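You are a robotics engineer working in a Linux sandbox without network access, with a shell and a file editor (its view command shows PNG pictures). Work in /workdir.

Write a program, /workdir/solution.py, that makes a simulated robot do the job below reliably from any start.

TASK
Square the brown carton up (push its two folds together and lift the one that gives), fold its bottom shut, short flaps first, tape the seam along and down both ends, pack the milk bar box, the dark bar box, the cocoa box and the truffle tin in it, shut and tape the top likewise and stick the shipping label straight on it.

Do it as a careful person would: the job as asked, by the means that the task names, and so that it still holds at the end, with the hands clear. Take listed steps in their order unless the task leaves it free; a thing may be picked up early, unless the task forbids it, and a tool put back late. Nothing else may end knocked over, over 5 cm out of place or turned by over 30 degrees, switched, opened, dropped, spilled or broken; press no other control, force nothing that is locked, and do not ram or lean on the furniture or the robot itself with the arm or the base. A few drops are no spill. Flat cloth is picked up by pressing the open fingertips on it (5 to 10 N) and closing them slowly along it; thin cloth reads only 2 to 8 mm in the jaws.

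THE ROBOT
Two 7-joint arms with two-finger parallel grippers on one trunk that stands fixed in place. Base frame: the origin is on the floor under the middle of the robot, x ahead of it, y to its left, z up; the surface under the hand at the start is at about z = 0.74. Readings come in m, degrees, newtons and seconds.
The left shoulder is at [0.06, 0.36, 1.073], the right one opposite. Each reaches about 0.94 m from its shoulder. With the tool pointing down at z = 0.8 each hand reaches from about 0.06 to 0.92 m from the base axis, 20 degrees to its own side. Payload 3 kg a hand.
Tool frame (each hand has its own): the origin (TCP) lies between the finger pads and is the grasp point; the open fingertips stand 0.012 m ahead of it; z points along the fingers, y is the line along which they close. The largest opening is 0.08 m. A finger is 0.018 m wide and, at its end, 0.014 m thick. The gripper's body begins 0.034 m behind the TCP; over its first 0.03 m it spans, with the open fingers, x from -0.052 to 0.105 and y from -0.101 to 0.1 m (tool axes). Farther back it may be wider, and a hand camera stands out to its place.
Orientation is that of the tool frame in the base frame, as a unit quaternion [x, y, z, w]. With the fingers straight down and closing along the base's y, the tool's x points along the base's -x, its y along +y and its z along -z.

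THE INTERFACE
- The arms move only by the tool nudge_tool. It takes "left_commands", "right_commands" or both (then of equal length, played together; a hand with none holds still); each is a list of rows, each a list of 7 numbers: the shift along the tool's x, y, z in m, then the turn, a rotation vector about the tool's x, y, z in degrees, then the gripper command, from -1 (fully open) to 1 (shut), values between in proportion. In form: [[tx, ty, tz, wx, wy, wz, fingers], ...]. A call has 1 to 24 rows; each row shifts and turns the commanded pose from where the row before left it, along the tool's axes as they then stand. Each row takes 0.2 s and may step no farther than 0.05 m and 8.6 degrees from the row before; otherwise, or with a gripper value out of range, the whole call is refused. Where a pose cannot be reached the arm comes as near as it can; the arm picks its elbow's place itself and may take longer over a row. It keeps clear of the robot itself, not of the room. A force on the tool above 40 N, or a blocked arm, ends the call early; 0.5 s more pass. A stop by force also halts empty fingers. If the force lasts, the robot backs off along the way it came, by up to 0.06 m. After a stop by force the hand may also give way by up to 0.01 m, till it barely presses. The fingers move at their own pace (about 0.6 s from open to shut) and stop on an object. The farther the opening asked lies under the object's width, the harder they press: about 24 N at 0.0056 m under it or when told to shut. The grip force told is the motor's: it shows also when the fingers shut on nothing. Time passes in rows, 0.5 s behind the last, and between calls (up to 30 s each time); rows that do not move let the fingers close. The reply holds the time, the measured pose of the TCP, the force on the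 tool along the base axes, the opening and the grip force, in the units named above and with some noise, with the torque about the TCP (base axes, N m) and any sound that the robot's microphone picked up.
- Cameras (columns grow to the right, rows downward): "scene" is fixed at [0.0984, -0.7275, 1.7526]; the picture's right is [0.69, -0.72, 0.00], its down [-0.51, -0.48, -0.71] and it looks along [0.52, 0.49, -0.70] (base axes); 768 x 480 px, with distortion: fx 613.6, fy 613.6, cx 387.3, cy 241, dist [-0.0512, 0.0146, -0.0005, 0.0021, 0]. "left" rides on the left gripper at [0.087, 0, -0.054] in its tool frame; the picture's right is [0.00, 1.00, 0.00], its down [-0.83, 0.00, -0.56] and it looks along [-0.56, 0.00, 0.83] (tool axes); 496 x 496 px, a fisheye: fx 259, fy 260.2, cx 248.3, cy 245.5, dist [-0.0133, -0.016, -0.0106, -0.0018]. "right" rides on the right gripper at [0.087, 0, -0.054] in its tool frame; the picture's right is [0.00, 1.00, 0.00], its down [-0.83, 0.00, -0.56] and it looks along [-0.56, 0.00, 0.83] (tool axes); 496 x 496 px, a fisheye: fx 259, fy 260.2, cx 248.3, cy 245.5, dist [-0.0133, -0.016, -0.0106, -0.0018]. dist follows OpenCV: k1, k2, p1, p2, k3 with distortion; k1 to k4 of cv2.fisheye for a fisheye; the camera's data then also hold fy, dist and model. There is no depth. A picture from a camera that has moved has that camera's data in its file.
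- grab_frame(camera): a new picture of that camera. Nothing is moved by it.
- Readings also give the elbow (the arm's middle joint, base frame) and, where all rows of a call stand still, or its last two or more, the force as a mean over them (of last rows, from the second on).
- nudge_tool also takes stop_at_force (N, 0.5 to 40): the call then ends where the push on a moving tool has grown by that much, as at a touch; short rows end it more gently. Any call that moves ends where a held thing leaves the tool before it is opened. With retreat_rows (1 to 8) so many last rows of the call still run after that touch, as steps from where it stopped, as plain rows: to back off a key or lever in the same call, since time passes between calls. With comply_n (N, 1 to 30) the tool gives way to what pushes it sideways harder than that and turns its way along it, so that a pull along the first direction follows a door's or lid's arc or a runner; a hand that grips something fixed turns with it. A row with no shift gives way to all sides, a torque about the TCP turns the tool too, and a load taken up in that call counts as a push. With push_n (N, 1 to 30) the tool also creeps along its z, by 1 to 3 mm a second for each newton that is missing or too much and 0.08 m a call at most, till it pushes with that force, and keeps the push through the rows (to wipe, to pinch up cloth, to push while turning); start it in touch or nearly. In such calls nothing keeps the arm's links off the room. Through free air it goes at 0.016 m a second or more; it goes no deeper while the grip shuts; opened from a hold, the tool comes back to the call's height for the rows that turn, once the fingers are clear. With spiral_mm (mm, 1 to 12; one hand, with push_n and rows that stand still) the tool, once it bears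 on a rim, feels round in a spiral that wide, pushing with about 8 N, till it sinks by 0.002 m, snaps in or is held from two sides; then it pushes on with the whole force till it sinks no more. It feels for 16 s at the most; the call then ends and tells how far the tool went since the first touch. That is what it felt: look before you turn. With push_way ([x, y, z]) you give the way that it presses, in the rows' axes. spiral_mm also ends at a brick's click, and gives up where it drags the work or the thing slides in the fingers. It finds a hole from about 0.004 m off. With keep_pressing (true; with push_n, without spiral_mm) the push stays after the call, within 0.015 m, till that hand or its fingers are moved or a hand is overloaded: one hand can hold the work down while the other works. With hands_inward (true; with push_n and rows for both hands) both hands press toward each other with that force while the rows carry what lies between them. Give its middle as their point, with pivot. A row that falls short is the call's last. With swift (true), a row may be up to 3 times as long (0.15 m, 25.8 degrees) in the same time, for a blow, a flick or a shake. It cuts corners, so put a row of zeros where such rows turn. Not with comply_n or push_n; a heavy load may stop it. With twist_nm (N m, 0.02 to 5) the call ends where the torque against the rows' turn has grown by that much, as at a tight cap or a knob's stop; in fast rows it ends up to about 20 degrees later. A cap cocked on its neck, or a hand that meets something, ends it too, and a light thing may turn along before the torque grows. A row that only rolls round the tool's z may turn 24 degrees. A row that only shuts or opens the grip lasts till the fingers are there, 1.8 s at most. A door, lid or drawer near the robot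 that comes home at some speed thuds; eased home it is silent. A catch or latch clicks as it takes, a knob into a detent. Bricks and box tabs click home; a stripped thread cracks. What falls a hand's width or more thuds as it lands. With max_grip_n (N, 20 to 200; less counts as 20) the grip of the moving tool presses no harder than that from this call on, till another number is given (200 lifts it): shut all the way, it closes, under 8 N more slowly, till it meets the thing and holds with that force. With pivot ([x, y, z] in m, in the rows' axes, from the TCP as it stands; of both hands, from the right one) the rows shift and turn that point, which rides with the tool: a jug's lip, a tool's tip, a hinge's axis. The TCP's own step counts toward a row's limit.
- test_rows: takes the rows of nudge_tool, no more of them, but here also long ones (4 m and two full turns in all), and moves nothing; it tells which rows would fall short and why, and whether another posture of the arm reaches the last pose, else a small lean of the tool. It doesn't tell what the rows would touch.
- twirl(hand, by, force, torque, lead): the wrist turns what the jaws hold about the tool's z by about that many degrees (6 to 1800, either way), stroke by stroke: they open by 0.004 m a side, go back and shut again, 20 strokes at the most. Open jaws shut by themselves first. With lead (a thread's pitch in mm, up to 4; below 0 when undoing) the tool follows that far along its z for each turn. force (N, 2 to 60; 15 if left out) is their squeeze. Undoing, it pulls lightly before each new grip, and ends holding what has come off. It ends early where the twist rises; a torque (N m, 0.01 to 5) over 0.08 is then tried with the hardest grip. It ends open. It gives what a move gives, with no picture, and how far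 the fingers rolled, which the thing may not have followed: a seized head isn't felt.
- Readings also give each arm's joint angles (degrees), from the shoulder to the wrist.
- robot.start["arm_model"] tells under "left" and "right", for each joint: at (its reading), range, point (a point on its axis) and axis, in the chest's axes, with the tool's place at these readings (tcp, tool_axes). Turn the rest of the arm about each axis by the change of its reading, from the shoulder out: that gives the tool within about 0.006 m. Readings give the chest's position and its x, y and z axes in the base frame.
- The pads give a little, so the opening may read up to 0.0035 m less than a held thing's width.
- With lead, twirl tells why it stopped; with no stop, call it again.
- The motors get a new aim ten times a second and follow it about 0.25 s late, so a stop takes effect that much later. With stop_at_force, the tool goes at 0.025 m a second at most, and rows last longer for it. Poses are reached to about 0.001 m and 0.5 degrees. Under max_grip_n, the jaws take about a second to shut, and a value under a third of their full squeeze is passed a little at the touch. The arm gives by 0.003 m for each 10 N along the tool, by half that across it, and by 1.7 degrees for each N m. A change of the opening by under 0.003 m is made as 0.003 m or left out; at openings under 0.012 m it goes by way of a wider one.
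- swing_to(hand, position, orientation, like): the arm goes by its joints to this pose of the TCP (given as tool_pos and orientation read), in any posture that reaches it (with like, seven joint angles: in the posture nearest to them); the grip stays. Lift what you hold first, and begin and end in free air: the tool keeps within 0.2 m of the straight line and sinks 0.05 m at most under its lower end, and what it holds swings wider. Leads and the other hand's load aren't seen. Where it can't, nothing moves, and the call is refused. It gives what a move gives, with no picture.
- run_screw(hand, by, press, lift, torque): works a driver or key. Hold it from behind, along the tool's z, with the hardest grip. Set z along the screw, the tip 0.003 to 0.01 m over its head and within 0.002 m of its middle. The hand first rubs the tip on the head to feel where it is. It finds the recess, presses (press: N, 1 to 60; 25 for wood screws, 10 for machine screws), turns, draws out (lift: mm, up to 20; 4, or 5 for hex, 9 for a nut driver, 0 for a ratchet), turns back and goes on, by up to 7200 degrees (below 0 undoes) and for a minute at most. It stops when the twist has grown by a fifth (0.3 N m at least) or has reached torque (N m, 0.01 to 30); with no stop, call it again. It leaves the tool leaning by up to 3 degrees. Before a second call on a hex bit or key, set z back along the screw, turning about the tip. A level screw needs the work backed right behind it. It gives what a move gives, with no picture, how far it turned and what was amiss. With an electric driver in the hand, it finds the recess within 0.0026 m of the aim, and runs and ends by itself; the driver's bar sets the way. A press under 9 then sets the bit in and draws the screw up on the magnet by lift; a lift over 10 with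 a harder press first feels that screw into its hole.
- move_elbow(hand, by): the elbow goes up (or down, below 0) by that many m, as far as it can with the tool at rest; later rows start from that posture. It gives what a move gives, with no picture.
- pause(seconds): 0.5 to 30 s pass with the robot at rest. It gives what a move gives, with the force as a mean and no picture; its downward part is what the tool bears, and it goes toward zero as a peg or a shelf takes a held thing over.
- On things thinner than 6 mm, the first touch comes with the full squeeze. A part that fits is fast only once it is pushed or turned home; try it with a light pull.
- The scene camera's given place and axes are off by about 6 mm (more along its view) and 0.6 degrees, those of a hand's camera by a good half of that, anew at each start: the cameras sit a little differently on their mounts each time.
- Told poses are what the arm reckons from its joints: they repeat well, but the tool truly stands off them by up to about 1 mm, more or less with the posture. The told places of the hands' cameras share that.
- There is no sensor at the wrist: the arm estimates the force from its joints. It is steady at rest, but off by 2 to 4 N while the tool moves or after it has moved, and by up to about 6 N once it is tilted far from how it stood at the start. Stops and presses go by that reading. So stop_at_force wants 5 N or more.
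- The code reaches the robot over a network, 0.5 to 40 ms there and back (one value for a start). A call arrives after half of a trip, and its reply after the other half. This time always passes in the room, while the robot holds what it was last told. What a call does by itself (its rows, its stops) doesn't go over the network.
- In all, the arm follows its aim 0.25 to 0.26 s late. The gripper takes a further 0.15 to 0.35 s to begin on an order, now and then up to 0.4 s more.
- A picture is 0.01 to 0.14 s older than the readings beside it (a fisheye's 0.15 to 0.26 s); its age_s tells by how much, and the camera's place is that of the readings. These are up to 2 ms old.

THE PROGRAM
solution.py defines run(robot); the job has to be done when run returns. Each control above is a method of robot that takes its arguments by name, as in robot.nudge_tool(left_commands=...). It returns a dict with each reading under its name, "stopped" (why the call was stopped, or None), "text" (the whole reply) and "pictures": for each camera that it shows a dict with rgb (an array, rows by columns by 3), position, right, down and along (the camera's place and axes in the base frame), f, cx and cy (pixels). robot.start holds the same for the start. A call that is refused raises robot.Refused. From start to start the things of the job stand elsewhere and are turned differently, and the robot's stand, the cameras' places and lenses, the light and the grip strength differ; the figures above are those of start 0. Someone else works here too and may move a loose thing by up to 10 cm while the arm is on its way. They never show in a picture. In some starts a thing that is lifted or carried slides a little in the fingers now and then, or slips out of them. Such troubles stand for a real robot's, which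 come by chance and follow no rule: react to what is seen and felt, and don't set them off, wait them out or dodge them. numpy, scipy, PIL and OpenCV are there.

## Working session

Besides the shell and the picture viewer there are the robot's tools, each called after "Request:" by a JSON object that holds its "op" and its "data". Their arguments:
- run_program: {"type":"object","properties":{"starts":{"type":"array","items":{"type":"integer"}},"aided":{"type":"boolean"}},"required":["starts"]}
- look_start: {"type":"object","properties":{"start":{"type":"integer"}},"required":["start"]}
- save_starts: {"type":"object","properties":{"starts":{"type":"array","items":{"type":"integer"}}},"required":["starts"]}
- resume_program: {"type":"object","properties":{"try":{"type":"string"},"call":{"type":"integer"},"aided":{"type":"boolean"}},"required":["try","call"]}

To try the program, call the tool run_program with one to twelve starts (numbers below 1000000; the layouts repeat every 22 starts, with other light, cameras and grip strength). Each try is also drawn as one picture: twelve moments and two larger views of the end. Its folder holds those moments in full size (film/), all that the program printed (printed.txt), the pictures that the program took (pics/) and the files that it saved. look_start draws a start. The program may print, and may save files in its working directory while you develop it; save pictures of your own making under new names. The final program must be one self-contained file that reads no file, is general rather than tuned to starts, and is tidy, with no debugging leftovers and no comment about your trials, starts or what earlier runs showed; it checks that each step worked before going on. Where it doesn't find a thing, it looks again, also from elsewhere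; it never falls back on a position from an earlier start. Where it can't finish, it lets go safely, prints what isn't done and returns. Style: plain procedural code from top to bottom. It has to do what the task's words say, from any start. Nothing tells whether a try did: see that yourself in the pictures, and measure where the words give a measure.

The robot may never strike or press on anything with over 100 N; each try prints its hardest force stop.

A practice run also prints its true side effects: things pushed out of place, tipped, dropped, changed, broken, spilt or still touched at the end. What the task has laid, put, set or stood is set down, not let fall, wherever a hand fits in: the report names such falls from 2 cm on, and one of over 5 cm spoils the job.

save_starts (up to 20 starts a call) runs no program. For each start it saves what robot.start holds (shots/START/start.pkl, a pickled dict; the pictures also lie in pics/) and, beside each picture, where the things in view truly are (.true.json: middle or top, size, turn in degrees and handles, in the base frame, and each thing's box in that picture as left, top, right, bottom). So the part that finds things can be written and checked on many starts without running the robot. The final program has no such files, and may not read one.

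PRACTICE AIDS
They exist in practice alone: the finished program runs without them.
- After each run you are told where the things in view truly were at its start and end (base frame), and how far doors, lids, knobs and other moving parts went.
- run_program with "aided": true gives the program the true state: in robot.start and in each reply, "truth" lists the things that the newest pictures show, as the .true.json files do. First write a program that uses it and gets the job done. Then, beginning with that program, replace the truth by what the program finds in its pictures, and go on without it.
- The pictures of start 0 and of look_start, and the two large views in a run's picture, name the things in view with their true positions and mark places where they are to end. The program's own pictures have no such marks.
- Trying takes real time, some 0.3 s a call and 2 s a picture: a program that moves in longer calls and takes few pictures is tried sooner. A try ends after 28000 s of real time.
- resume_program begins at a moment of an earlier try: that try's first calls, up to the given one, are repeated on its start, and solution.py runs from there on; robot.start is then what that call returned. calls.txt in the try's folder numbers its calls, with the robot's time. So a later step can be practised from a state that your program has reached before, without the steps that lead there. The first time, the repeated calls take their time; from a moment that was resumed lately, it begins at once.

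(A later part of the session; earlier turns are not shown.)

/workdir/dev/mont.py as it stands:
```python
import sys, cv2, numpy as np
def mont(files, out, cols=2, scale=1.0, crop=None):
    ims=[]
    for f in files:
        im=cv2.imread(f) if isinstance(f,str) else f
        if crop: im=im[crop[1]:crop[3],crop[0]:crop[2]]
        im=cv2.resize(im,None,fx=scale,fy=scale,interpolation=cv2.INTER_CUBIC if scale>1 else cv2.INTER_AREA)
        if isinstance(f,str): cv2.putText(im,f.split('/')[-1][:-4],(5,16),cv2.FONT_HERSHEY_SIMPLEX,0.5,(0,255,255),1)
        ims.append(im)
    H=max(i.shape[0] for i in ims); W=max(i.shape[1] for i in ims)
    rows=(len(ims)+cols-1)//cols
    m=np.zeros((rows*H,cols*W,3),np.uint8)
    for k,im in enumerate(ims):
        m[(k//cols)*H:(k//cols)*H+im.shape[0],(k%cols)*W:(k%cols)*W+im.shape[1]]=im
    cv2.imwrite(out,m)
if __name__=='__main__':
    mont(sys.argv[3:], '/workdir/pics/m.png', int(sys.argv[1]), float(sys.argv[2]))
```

View /workdir/pics/m.png

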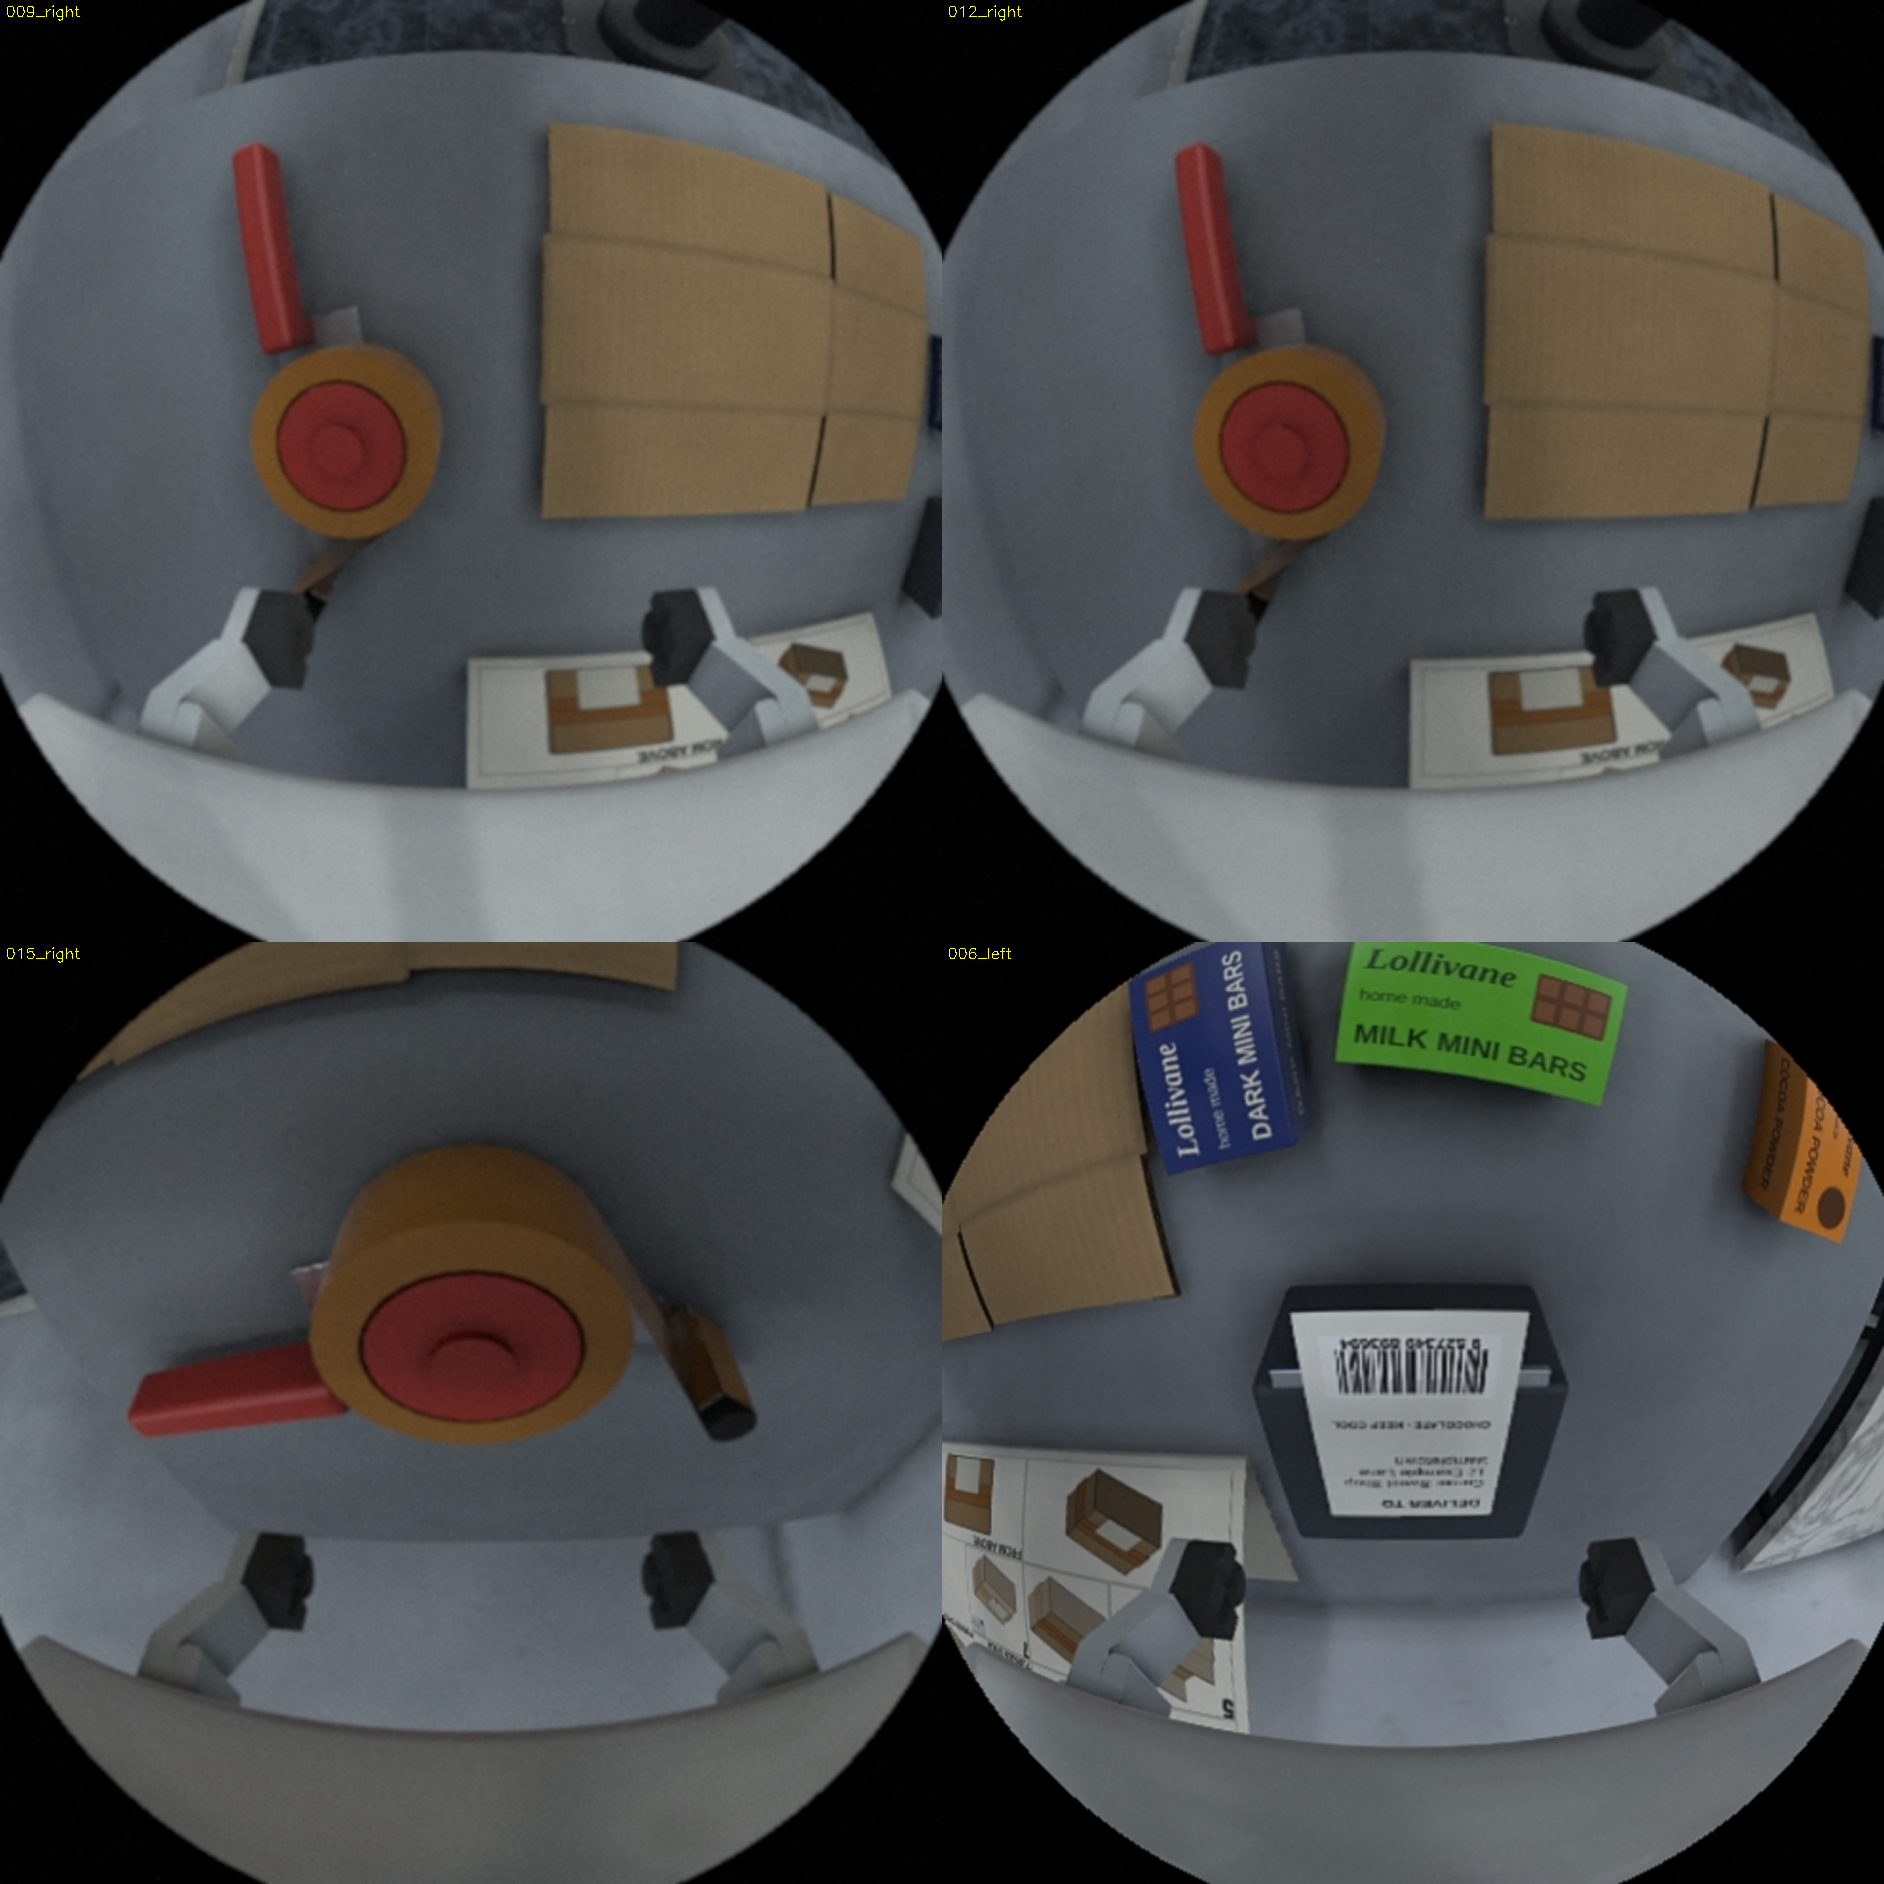

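View /workdir/runs/002_start0/film.png

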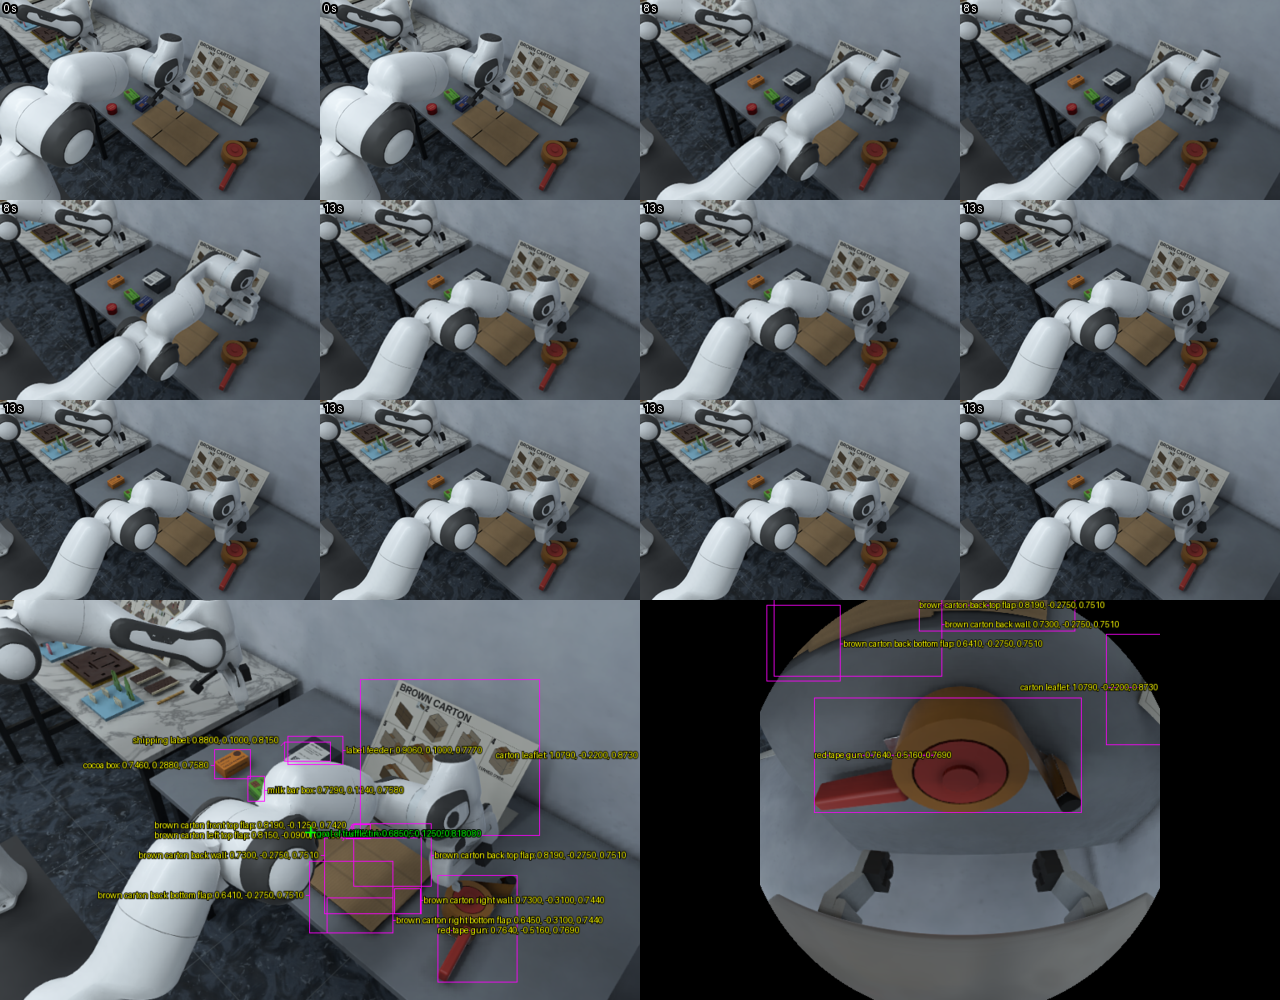

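```bash
cd /workdir && pip list 2>/dev/null | head -30; python3 -c "
import cv2,numpy as np
for s in range(20):
    o=[]
    for c in ['left','right','scene']:
        im=cv2.imread(f'shots/{s}/pics/000_{c}.png'); g=cv2.cvtColor(im,cv2.COLOR_BGR2GRAY).astype(np.float32)
        a=cv2.GaussianBlur(g,(0,0),0.7); b=cv2.GaussianBlur(g,(0,0),2.5)
        ga=np.hypot(cv2.Sobel(a,-1,1,0),cv2.Sobel(a,-1,0,1))[100:400,100:400]; gb=np.hypot(cv2.Sobel(b,-1,1,0),cv2.Sobel(b,-1,0,1))[100:400,100:400]
        o.append('%s sharp %.2f mean %s'%(c,np.percentile(ga,99.5)/np.percentile(gb,99.5),im[100:400,100:400].mean((0,1))[::-1].astype(int)))
    print(s,o)
"; cd shots; python3 ../dev/mont.py 5 0.78 $(for s in $(seq 0 19); do echo $s/pics/000_right.png; done)
```

```text
0 ['left sharp 2.14 mean [78 82 86]', 'right sharp 1.86 mean [97 94 87]', 'scene sharp 2.17 mean [104 111 113]']
1 ['left sharp 1.86 mean [84 86 85]', 'right sharp 2.09 mean [84 86 80]', 'scene sharp 2.22 mean [68 70 67]']
2 ['left sharp 2.12 mean [71 75 75]', 'right sharp 2.07 mean [107 104  96]', 'scene sharp 2.17 mean [87 92 91]']
3 ['left sharp 2.11 mean [122 122 120]', 'right sharp 2.23 mean [98 96 88]', 'scene sharp 2.19 mean [ 61 100 126]']
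4 ['left sharp 2.02 mean [ 96 107 115]', 'right sharp 1.88 mean [92 89 77]', 'scene sharp 2.23 mean [66 70 72]']
5 ['left sharp 2.22 mean [ 93 100 102]', 'right sharp 1.90 mean [126 122 115]', 'scene sharp 2.16 mean [101 105 109]']
6 ['left sharp 1.90 mean [ 92 103 111]', 'right sharp 2.33 mean [97 93 84]', 'scene sharp 2.02 mean [103 108 112]']
7 ['left sharp 2.12 mean [82 86 86]', 'right sharp 2.05 mean [101  95  82]', 'scene sharp 2.18 mean [94 93 90]']
8 ['left sharp 2.22 mean [88 96 98]', 'right sharp 2.10 mean [95 96 92]', 'scene sharp 2.11 mean [75 77 75]']
9 ['left sharp 1.81 mean [87 90 88]', 'right sharp 2.13 mean [92 91 88]', 'scene sharp 2.72 mean [108 105 102]']
10 ['left sharp 1.85 mean [96 98 97]', 'right sharp 1.87 mean [92 92 83]', 'scene sharp 2.23 mean [71 77 77]']
11 ['left sharp 2.21 mean [81 86 86]', 'right sharp 2.19 mean [98 96 89]', 'scene sharp 2.38 mean [86 89 88]']
12 ['left sharp 1.81 mean [101 106 106]', 'right sharp 1.97 mean [73 78 74]', 'scene sharp 2.29 mean [71 75 77]']
13 ['left sharp 1.94 mean [81 87 92]', 'right sharp 2.19 mean [109 104  94]', 'scene sharp 2.62 mean [75 79 80]']
14 ['left sharp 2.17 mean [ 97 102 106]', 'right sharp 2.36 mean [80 82 75]', 'scene sharp 2.39 mean [76 80 82]']
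15 ['left sharp 1.93 mean [85 87 86]', 'right sharp 2.23 mean [91 89 82]', 'scene sharp 2.25 mean [87 87 82]']
16 ['left sharp 2.23 mean [ 89  99 100]', 'right sharp 2.20 mean [95 94 85]', 'scene sharp 2.15 mean [78 79 76]']
17 ['left sharp 1.83 mean [90 95 96]', 'right sharp 2.00 mean [81 79 74]', 'scene sharp 2.31 mean [87 92 92]']
18 ['left sharp 2.06 mean [ 93  98 100]', 'right sharp 2.29 mean [103 101  94]', 'scene sharp 2.29 mean [89 93 94]']
19 ['left sharp 2.09 mean [ 93 100 101]', 'right sharp 2.03 mean [108 104  96]', 'scene sharp 2.35 mean [ 92 104 111]']
```

View /workdir/pics/m.png

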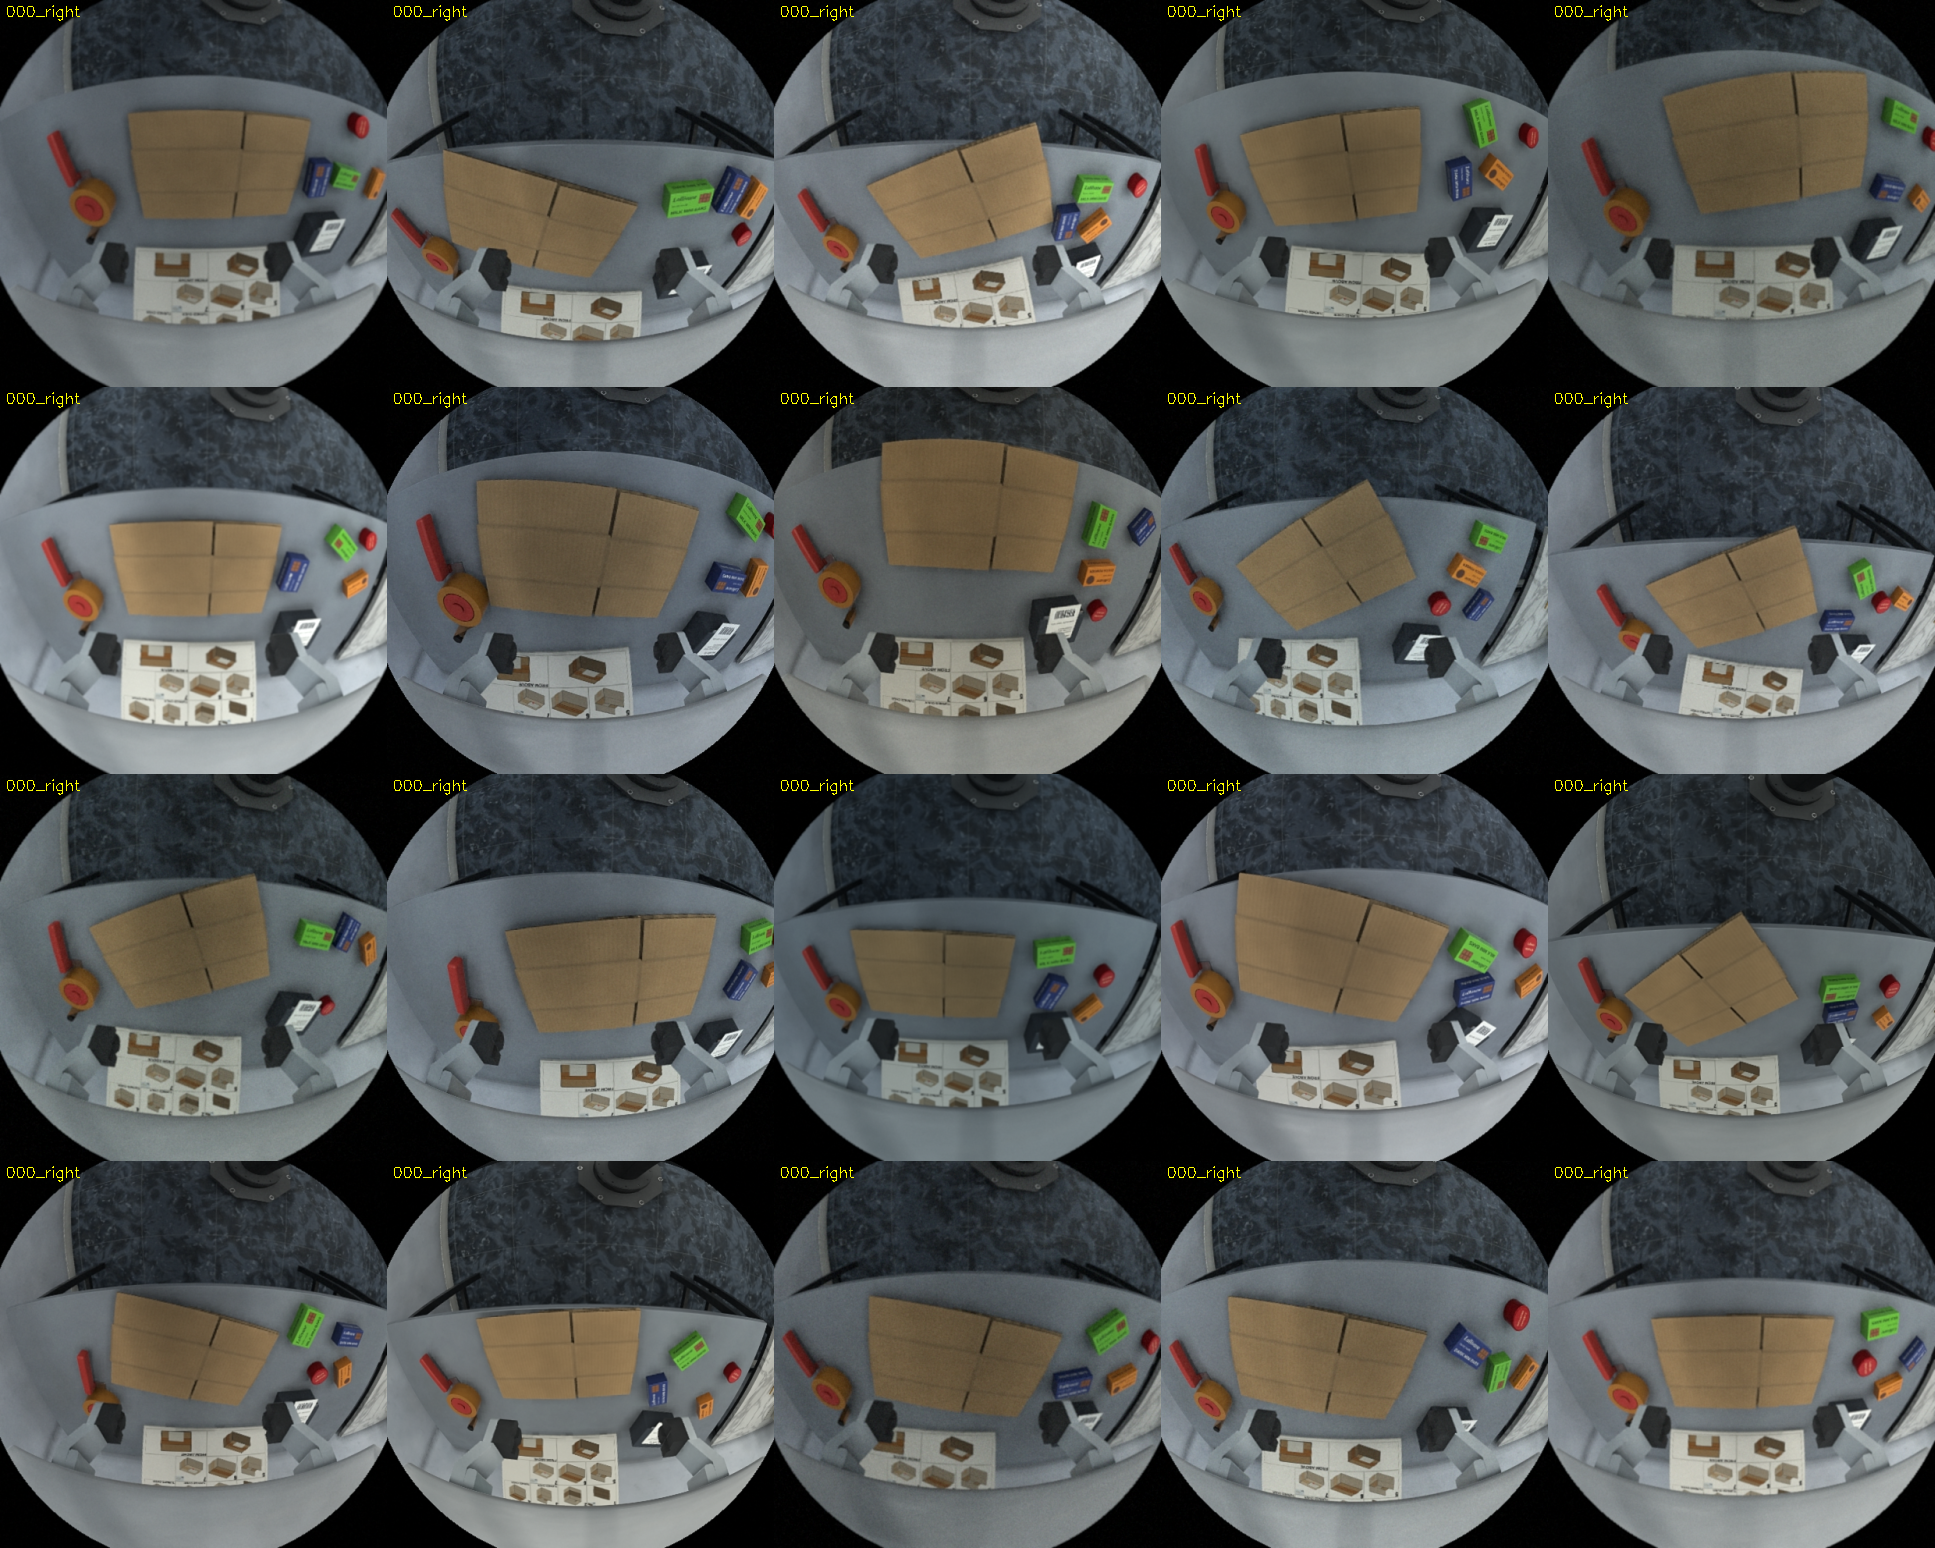

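```bash
cd /workdir/dev && cat > lib0.py << 'EOF'
import math
import numpy as np
import cv2
from scipy.spatial.transform import Rotation as Rot

S = {}
DOWN = np.array([[-1.0, 0, 0], [0, 1, 0], [0, 0, -1]])
X, Y, Z = np.eye(3)
np.set_printoptions(precision=4, suppress=True, linewidth=160)


def V(*a):
    return np.array(a, float)


def unit(v):
    v = np.asarray(v, float)
    return v / np.linalg.norm(v)


def rot(axis, deg):
    return Rot.from_rotvec(unit(axis) * math.radians(deg)).as_matrix()


def frame(z, y):
    z = unit(z)
    y = np.asarray(y, float)
    y = unit(y - z * (y @ z))
    return np.column_stack([np.cross(y, z), y, z])


def note(r):
    for h in ('left', 'right'):
        if h + '_tool_pos' in r:
            S['last'] = r
            S[h] = (np.array(r[h + '_tool_pos']), Rot.from_quat(r[h + '_orientation']).as_matrix())
    for t in r.get('truth', []) or []:
        S['truth'][t['name']] = t
    return r


def begin(robot):
    S['robot'] = robot
    S['truth'] = {}
    note(robot.start)
    S['grip'] = {h: (1.0 if robot.start[h + '_finger_force'] > 5 else float(np.clip(1 - robot.start[h + '_finger_gap'] / 0.04, -1, 1))) for h in ('left', 'right')}


def gap(w):
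    return float(np.clip(1 - w / 0.04, -1, 1))


def path_rows(p, R, way, g, step=0.045, turn=8.0):
    rows = []
    for w in way:
        p1, R1 = np.asarray(w[0], float), w[1]
        if len(w) > 2:
            g = w[2]
        rv = Rot.from_matrix(R.T @ R1).as_rotvec()
        n = max(1, math.ceil(np.linalg.norm(p1 - p) / step), math.ceil(math.degrees(np.linalg.norm(rv)) / turn))
        d = (p1 - p) / n
        for i in range(n):
            rows.append([*map(float, R.T @ d), *map(float, np.degrees(rv / n)), float(g)])
            R = R @ Rot.from_rotvec(rv / n).as_matrix()
        p = p1
    return rows, g


def say(tag, r=None):
    r = r or S['last']
    o = '%s t=%.1f' % (tag, r['time_s'])
    for h in ('left', 'right'):
        o += ' | %s %s F%s gap %.4f/%.0f' % (h[0], np.round(r[h + '_tool_pos'], 4), np.round(r[h + '_force'], 1), r[h + '_finger_gap'], r[h + '_finger_force'])
    print(o)
    for l in r['text'].split('\n'):
        if not l.startswith(('time_s', 'left_', 'right_', 'chest', 'left joints allow', 'right joints allow')):
            print('    >>', l)


def move(left=None, right=None, step=0.045, turn=8.0, tag='', **kw):
    rows = {}
    for h, way in (('left', left), ('right', right)):
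        if way is not None:
            rows[h], S['grip'][h] = path_rows(*S[h], way, S['grip'][h], step, turn)
    n = max(len(r) for r in rows.values())
    for h in rows:
        rows[h] += [[0, 0, 0, 0, 0, 0, rows[h][-1][6]]] * (n - len(rows[h]))
    for i in range(0, n, 24):
        r = note(S['robot'].nudge_tool(**{h + '_commands': rows[h][i:i + 24] for h in rows}, **kw))
        say(tag, r)
        if r['stopped']:
            break
    return r


def grip(h, g, **kw):
    S['grip'][h] = g
    r = note(S['robot'].nudge_tool(**{h + '_commands': [[0, 0, 0, 0, 0, 0, g]] * 4}, **kw))
    say('grip', r)
    return r


def swing(h, p, R, like=None):
    kw = {} if like is None else {'like': [float(a) for a in like]}
    r = note(S['robot'].swing_to(hand=h, position=[float(a) for a in p], orientation=[float(a) for a in Rot.from_matrix(R).as_quat()], **kw))
    say('swing', r)
    print('    q', r[h + '_joint angles'])
    return r


def look(*cams):
    for c in cams:
        r = note(S['robot'].grab_frame(camera=c))
    return r['pictures'][c]


def angles(tag=''):
    print(tag, 'ANG', {n.replace('brown carton ', ''): t['now'] for n, t in S['truth'].items() if 'now' in t})


def cam_pose(target, along, dist, y):
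    along = unit(along)
    F = frame(along, y)
    C = np.column_stack([np.cross([0, 1, 0], unit([-0.56, 0, 0.83])), [0, 1, 0], unit([-0.56, 0, 0.83])])
    R = F @ C.T
    return np.asarray(target) - along * dist - R @ V(0.087, 0, -0.054), R
EOF
cat > kin.py << 'EOF'
import pickle, numpy as np, math
from scipy.spatial.transform import Rotation as Rot
AM = pickle.load(open('/workdir/shots/0/start.pkl','rb'))['arm_model']
CH = np.array([0,0,1.073])
def rv(a,t):
    K=np.array([[0,-a[2],a[1]],[a[2],0,-a[0]],[-a[1],a[0],0]])
    return np.eye(3)+math.sin(t)*K+(1-math.cos(t))*K@K
M={}
for h in AM:
    m=AM[h]; ax=np.array(m['axis']); ax/=np.linalg.norm(ax,axis=1)[:,None]
    M[h]=(np.array(m['at']),np.array(m['point']),ax,np.array(m['tcp']),Rot.from_matrix(np.array(m['tool_axes']).T).as_matrix(),np.array(m['range']))
def fk(h,q):
    at,pt,ax,tcp,ta,rg=M[h]
    R=np.eye(3); t=np.zeros(3); P=[];A=[]
    for i in range(7):
        P.append(R@pt[i]+t+CH); A.append(R@ax[i])
        Ri=rv(ax[i],math.radians(q[i]-at[i]))
        t=t+R@(pt[i]-Ri@pt[i]); R=R@Ri
    return R@tcp+t+CH,R@ta,np.array(P),np.array(A)
def ik(h,p,R,q0,it=80,margin=3,null=0.0):
    rg=M[h][5]; q=np.array(q0,float); lo,hi=rg[:,0]+margin,rg[:,1]-margin
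    for k in range(it):
        pp,RR,P,A=fk(h,q)
        e=np.r_[p-pp,0.3*Rot.from_matrix(R@RR.T).as_rotvec()]
        if np.linalg.norm(e)<2e-4 and (null==0 or k>20): return q,0.0
        J=np.vstack([np.cross(A,pp-P).T,0.3*A.T])
        free=np.ones(7,bool)
        for _ in range(3):
            Jf=J*free
            Ji=Jf.T@np.linalg.inv(Jf@Jf.T+2e-4*np.eye(6))
            dq=Ji@e
            if null and k<20:
                z=-(q-(lo+hi)/2)/(hi-lo)*2; z=np.sign(z)*np.abs(z)**3*null
                dq+=(np.eye(7)-Ji@Jf)@(z*free)
            dq=np.degrees(dq); s=np.abs(dq).max()
            if s>12: dq*=12/s
            bad=((q+dq<lo)&(q<=lo+1e-6))|((q+dq>hi)&(q>=hi-1e-6))
            if not (bad&free).any(): break
            free&=~bad
        q=np.clip(q+dq,lo,hi)
    return q,float(np.linalg.norm(e))
def marg(h,q):
    rg=M[h][5]; return float(np.minimum(q-rg[:,0],rg[:,1]-q).min())
def ik_all(h,p,R,n=20,seed=0):
    rs=np.random.RandomState(seed); rg=M[h][5]; out=[]
    for k in range(n):
        q0=M[h][0]+rs.randn(7)*[40,25,50,25,80,35,90] if k else M[h][0]
        q,e=ik(h,p,R,np.clip(q0,rg[:,0]+5,rg[:,1]-5),null=0.3)
        if e==0: out.append(q)
    return sorted(out,key=lambda q:-marg(h,q))
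def follow(h,poses,q0):
    qs=[];q=q0;worst=0
    for p,R in poses:
        q,e=ik(h,p,R,q,null=0.05); qs.append(q); worst=max(worst,e)
    return np.array(qs),worst
if __name__=='__main__':
    np.set_printoptions(precision=3,suppress=True)
    print(fk('right',[11.8, 51.0, -24.0, 76.7, -2.6, 53.7, 88.2])[0], '[0.7988, -0.4809, 0.8752]')
    print(fk('left',[17.6, 56.6, 2.7, 58.1, -7.1, 55.1, 22.5])[0], '[0.8337, 0.1002, 0.9051]')
EOF
python3 kin.py
cat > e2.py << 'EOF'

def run(robot):
    begin(robot)
    T = S['truth']['red tape gun']
    print(T)
    c = V(*T['centre']); hd = V(*T['handles'][0])
    a = rot(Z, T['yaw']) @ X
    hdir = rot(Z, T['yaw'] + 10) @ X
    R = frame(-Z, np.cross(Z, hdir))
    move(right=[(hd + V(0, 0, 0.16), R)], tag='above')
    look('right')
    move(right=[(hd + V(0, 0, 0.08), R)], tag='above')
    look('right')
    move(right=[(hd, R)], step=0.02, tag='down')
    look('right')
    grip('right', 1.0)
    move(right=[(hd + V(0, 0, 0.15), R)], step=0.02, tag='lift')
    look('right')
    print(S['truth']['red tape gun'])
    loc = R.T @ (c - hd)
    R2 = rot(Z, 90) @ DOWN
    p2 = V(0.5, -0.25, 1.05)
    move(right=[(V(0.6, -0.45, 1.05), R), (p2, R2)], tag='show')
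    nose = p2 + V(-0.03, 0.22, 0)
    move(left=[(V(0.45, 0.25, 1.2), DOWN), cam_pose(nose + V(0, -0.02, 0), V(0, 0, -1), 0.17, V(0, 1, 0))], tag='cam')
    look('left', 'right', 'scene')
    print(S['truth']['red tape gun'])
    move(left=[cam_pose(nose, V(0, 0, -1), 0.125, V(0, 1, 0))], tag='cam')
    look('left')
    move(left=[cam_pose(nose, V(1, 0, -1), 0.16, V(0, 1, 0))], tag='cam')
    look('left')
    move(left=[(V(0.45, 0.2, 1.2), DOWN), cam_pose(nose, V(0, -1, -0.6), 0.17, V(1, 0, 0))], tag='cam')
    look('left', 'scene')
    move(left=[cam_pose(nose, V(0, -1, 0), 0.17, V(1, 0, 0))], tag='cam')
    look('left', 'right')
    for ang in (45, 90):
        move(right=[(p2, rot(Y, -ang) @ R2)], tag='roll')
        look('left')
    move(left=[cam_pose(nose, V(0, -1, -0.7), 0.17, V(1, 0, 0))], tag='cam')
    look('left', 'scene')
EOF
cat lib0.py e2.py > ../solution.py
```

```text
[ 0.798 -0.482  0.875] [0.7988, -0.4809, 0.8752]
[0.834 0.101 0.905] [0.8337, 0.1002, 0.9051]
```

Request:
{"op": "run_program", "data": {"starts": [11], "aided": true}}

```text
start 11: the program ran to its end; ended at 31 s after 31 calls; force stops 0; side effects: pk gun is still touched; picture: runs/003_start11/film.png
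truly, at the start (base frame, m): brown carton middle [0.724, -0.2, 0.742], turned -84.0 degrees; milk bar box middle [0.609, 0.029, 0.758], turned 110.0 degrees; brown carton inside top [0.679, -0.204, 0.818], turned -84.0 degrees; dark bar box middle [0.73, 0.03, 0.758], turned 166.0 degrees; cocoa box middle [0.711, 0.191, 0.758], turned 106.0 degrees; truffle tin middle [0.608, 0.157, 0.758], turned -12.0 degrees; shipping label middle [0.909, 0.049, 0.815], turned -90.0 degrees; brown carton back bottom flap middle [0.65, -0.358, 0.751], turned to 0.0 degrees (shut 90.0, open 0.0); brown carton back wall middle [0.739, -0.349, 0.751], turned to 178.0 degrees (shut 90.0, open 0.0); brown carton front bottom flap middle [0.635, -0.208, 0.742], turned to 0.0 degrees (shut 90.0, open 0.0); brown carton left bottom flap middle [0.636, -0.173, 0.748], turned to 0.0 degrees (shut 90.0, open 0.0); brown carton left wall middle [0.72, -0.165, 0.748], turned to 2.0 degrees (shut 90.0, open 0.0); brown carton back top flap middle [0.827, -0.34, 0.751], turned to 0.0 degrees (shut 90.0, open 0.0); brown carton front top flap middle [0.812, -0.191, 0.742], turned to 0.0 degrees (shut 90.0, open 0.0); brown carton left top flap middle [0.805, -0.156, 0.748], turned to 0.0 degrees (shut 90.0, open 0.0); red tape gun middle [0.819, -0.595, 0.769], turned -14.0 degrees
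truly, at the end (base frame, m): brown carton middle [0.724, -0.2, 0.742], turned -84.0 degrees; milk bar box middle [0.609, 0.029, 0.758], turned 110.0 degrees; brown carton inside top [0.679, -0.204, 0.818], turned -84.0 degrees; dark bar box middle [0.73, 0.03, 0.758], turned 166.0 degrees; cocoa box middle [0.711, 0.191, 0.758], turned 106.0 degrees; truffle tin middle [0.608, 0.157, 0.758], turned -12.0 degrees; shipping label middle [0.909, 0.049, 0.815], turned -90.0 degrees; red tape gun middle [0.561, -0.18, 1.03], turned 49.0 degrees; brown carton front bottom flap middle [0.635, -0.208, 0.742], turned to 0.0 degrees (shut 90.0, open 0.0); brown carton left bottom flap middle [0.636, -0.173, 0.748], turned to 0.0 degrees (shut 90.0, open 0.0); brown carton back bottom flap middle [0.65, -0.358, 0.751], turned to 0.0 degrees (shut 90.0, open 0.0); brown carton left wall middle [0.72, -0.165, 0.748], turned to 2.0 degrees (shut 90.0, open 0.0); brown carton back wall middle [0.739, -0.349, 0.751], turned to 178.0 degrees (shut 90.0, open 0.0); brown carton left top flap middle [0.805, -0.156, 0.748], turned to 0.0 degrees (shut 90.0, open 0.0); brown carton front top flap middle [0.812, -0.191, 0.742], turned to 0.0 degrees (shut 90.0, open 0.0)
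truly, parts that move: brown carton back bottom flap turns from 90 (shut) to 0 (open) degrees: 0 at the start, 0 to 0 on the way, 0 at the end; brown carton back wall turns from 90 (shut) to 0 (open) degrees: 178 at the start, 178 to 178 on the way, 178 at the end; brown carton front bottom flap turns from 90 (shut) to 0 (open) degrees: 0 at the start, 0 to 0 on the way, 0 at the end; brown carton left bottom flap turns from 90 (shut) to 0 (open) degrees: 0 at the start, 0 to 0 on the way, 0 at the end; brown carton left wall turns from 90 (shut) to 0 (open) degrees: 2 at the start, 2 to 2 on the way, 2 at the end; brown carton back top flap turns from 90 (shut) to 0 (open) degrees: 0 at the start, 0 to 0 on the way, 0 at the end; brown carton front top flap turns from 90 (shut) to 0 (open) degrees: 0 at the start, 0 to 0 on the way, 0 at the end; brown carton left top flap turns from 90 (shut) to 0 (open) degrees: 0 at the start, 0 to 0 on the way, 0 at the end
{'name': 'red tape gun', 'centre': [0.819, -0.595, 0.769], 'size': [0.307, 0.125, 0.058], 'yaw': -14.0, 'tilt': 0, 'foot_top_z': [0.74, 0.798], 'handles': [[0.725, -0.59, 0.769]]}
above t=1.9 | l [0.5265 0.1512 0.9872] F[0.6 0.  0.4] gap 0.0800/0 | r [ 0.7254 -0.59    0.9282] F[-0.1 -1.4 -0.7] gap 0.0800/0
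above t=3.0 | l [0.5266 0.151  0.9872] F[ 0.7 -1.1  0. ] gap 0.0800/0 | r [ 0.7246 -0.5904  0.8496] F[-0.5 -0.6 -2.4] gap 0.0800/0
down t=4.5 | l [0.5264 0.1511 0.9872] F[-0.6 -0.9 -0.2] gap 0.0800/0 | r [ 0.7253 -0.5903  0.7694] F[0.8 1.1 0.4] gap 0.0800/0
grip t=6.6 | l [0.5265 0.1509 0.9871] F[-0.4 -0.9 -0.2] gap 0.0800/0 | r [ 0.7251 -0.5903  0.7692] F[ 0.5 -0.6 -0.7] gap 0.0221/23
lift t=8.7 | l [0.5267 0.1508 0.987 ] F[-0.1 -1.7  0.1] gap 0.0800/0 | r [ 0.7253 -0.5898  0.9193] F[ 0.8 -0.3 -2.5] gap 0.0221/23
{'name': 'red tape gun', 'centre': [0.796, -0.577, 0.857], 'size': [0.307, 0.125, 0.058], 'yaw': -4.0, 'tilt': 41, 'foot_top_z': [0.735, 0.98], 'handles': [[0.724, -0.589, 0.918]]}
show t=12.8 | l [0.5265 0.1508 0.9871] F[-0.2 -0.9  0.4] gap 0.0800/0 | r [ 0.4996 -0.2492  1.049 ] F[-1.4  0.1 -4.5] gap 0.0221/23
cam t=15.9 | l [ 0.5106 -0.0509  1.1274] F[-0.2  0.  -0.7] gap 0.0800/0 | r [ 0.4997 -0.249   1.049 ] F[-0.3  0.4 -5.7] gap 0.0221/23
{'name': 'red tape gun', 'centre': [0.482, -0.179, 0.987], 'size': [0.307, 0.125, 0.058], 'yaw': 90.0, 'tilt': 41, 'foot_top_z': [0.865, 1.11], 'handles': [[0.5, -0.25, 1.049]]}
cam t=16.9 | l [ 0.5121 -0.0294  1.0809] F[-0.4 -0.4 -1.6] gap 0.0800/0 | r [ 0.4999 -0.2489  1.0483] F[ 0.2 -0.7 -5.8] gap 0.0221/23
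cam t=18.6 | l [ 0.4526 -0.0305  1.1266] F[ 0.9 -0.8  0.3] gap 0.0800/0 | r [ 0.5002 -0.2492  1.0477] F[-0.2 -0.6 -4.2] gap 0.0221/22
cam t=22.7 | l [0.4712 0.0138 1.1264] F[-1.9  2.9  1.9] gap 0.0800/0 | r [ 0.5   -0.249  1.048] F[ 0.1  1.2 -5.4] gap 0.0221/23
cam t=24.0 | l [0.4692 0.0471 1.0914] F[-2.5  4.8  1.7] gap 0.0800/0 | r [ 0.4998 -0.249   1.048 ] F[-0.5 -0.6 -3.9] gap 0.0221/23
roll t=25.9 | l [0.4697 0.0476 1.0912] F[-2.9  5.   1.7] gap 0.0800/0 | r [ 0.5005 -0.2499  1.0503] F[ 0.4  1.4 -4.4] gap 0.0221/23
roll t=29.6 | l [0.4695 0.0474 1.0913] F[-3.2  4.   2.2] gap 0.0800/0 | r [ 0.4996 -0.2501  1.0493] F[ 1.   2.8 -5.3] gap 0.0221/23
cam t=31.2 | l [0.4704 0.0093 1.128 ] F[-1.5  1.4  0.7] gap 0.0800/0 | r [ 0.4999 -0.2499  1.0493] F[-0.2  2.4 -5.1] gap 0.0221/23
```

```bash
cd /workdir/runs/003_start11/pics; ls *.png | tr '\n' ' '; python3 /workdir/dev/mont.py 4 1.0 $(ls *_right.png | tail -n +2) $(ls *_left.png | tail -n +2)
```

```text
000_left.png 000_right.png 000_scene.png 002_right.png 004_right.png 006_right.png 010_right.png 014_left.png 015_right.png 016_scene.png 018_left.png 020_left.png 023_left.png 024_scene.png 026_left.png 027_right.png 029_left.png 032_left.png 034_left.png 035_scene.png 
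```

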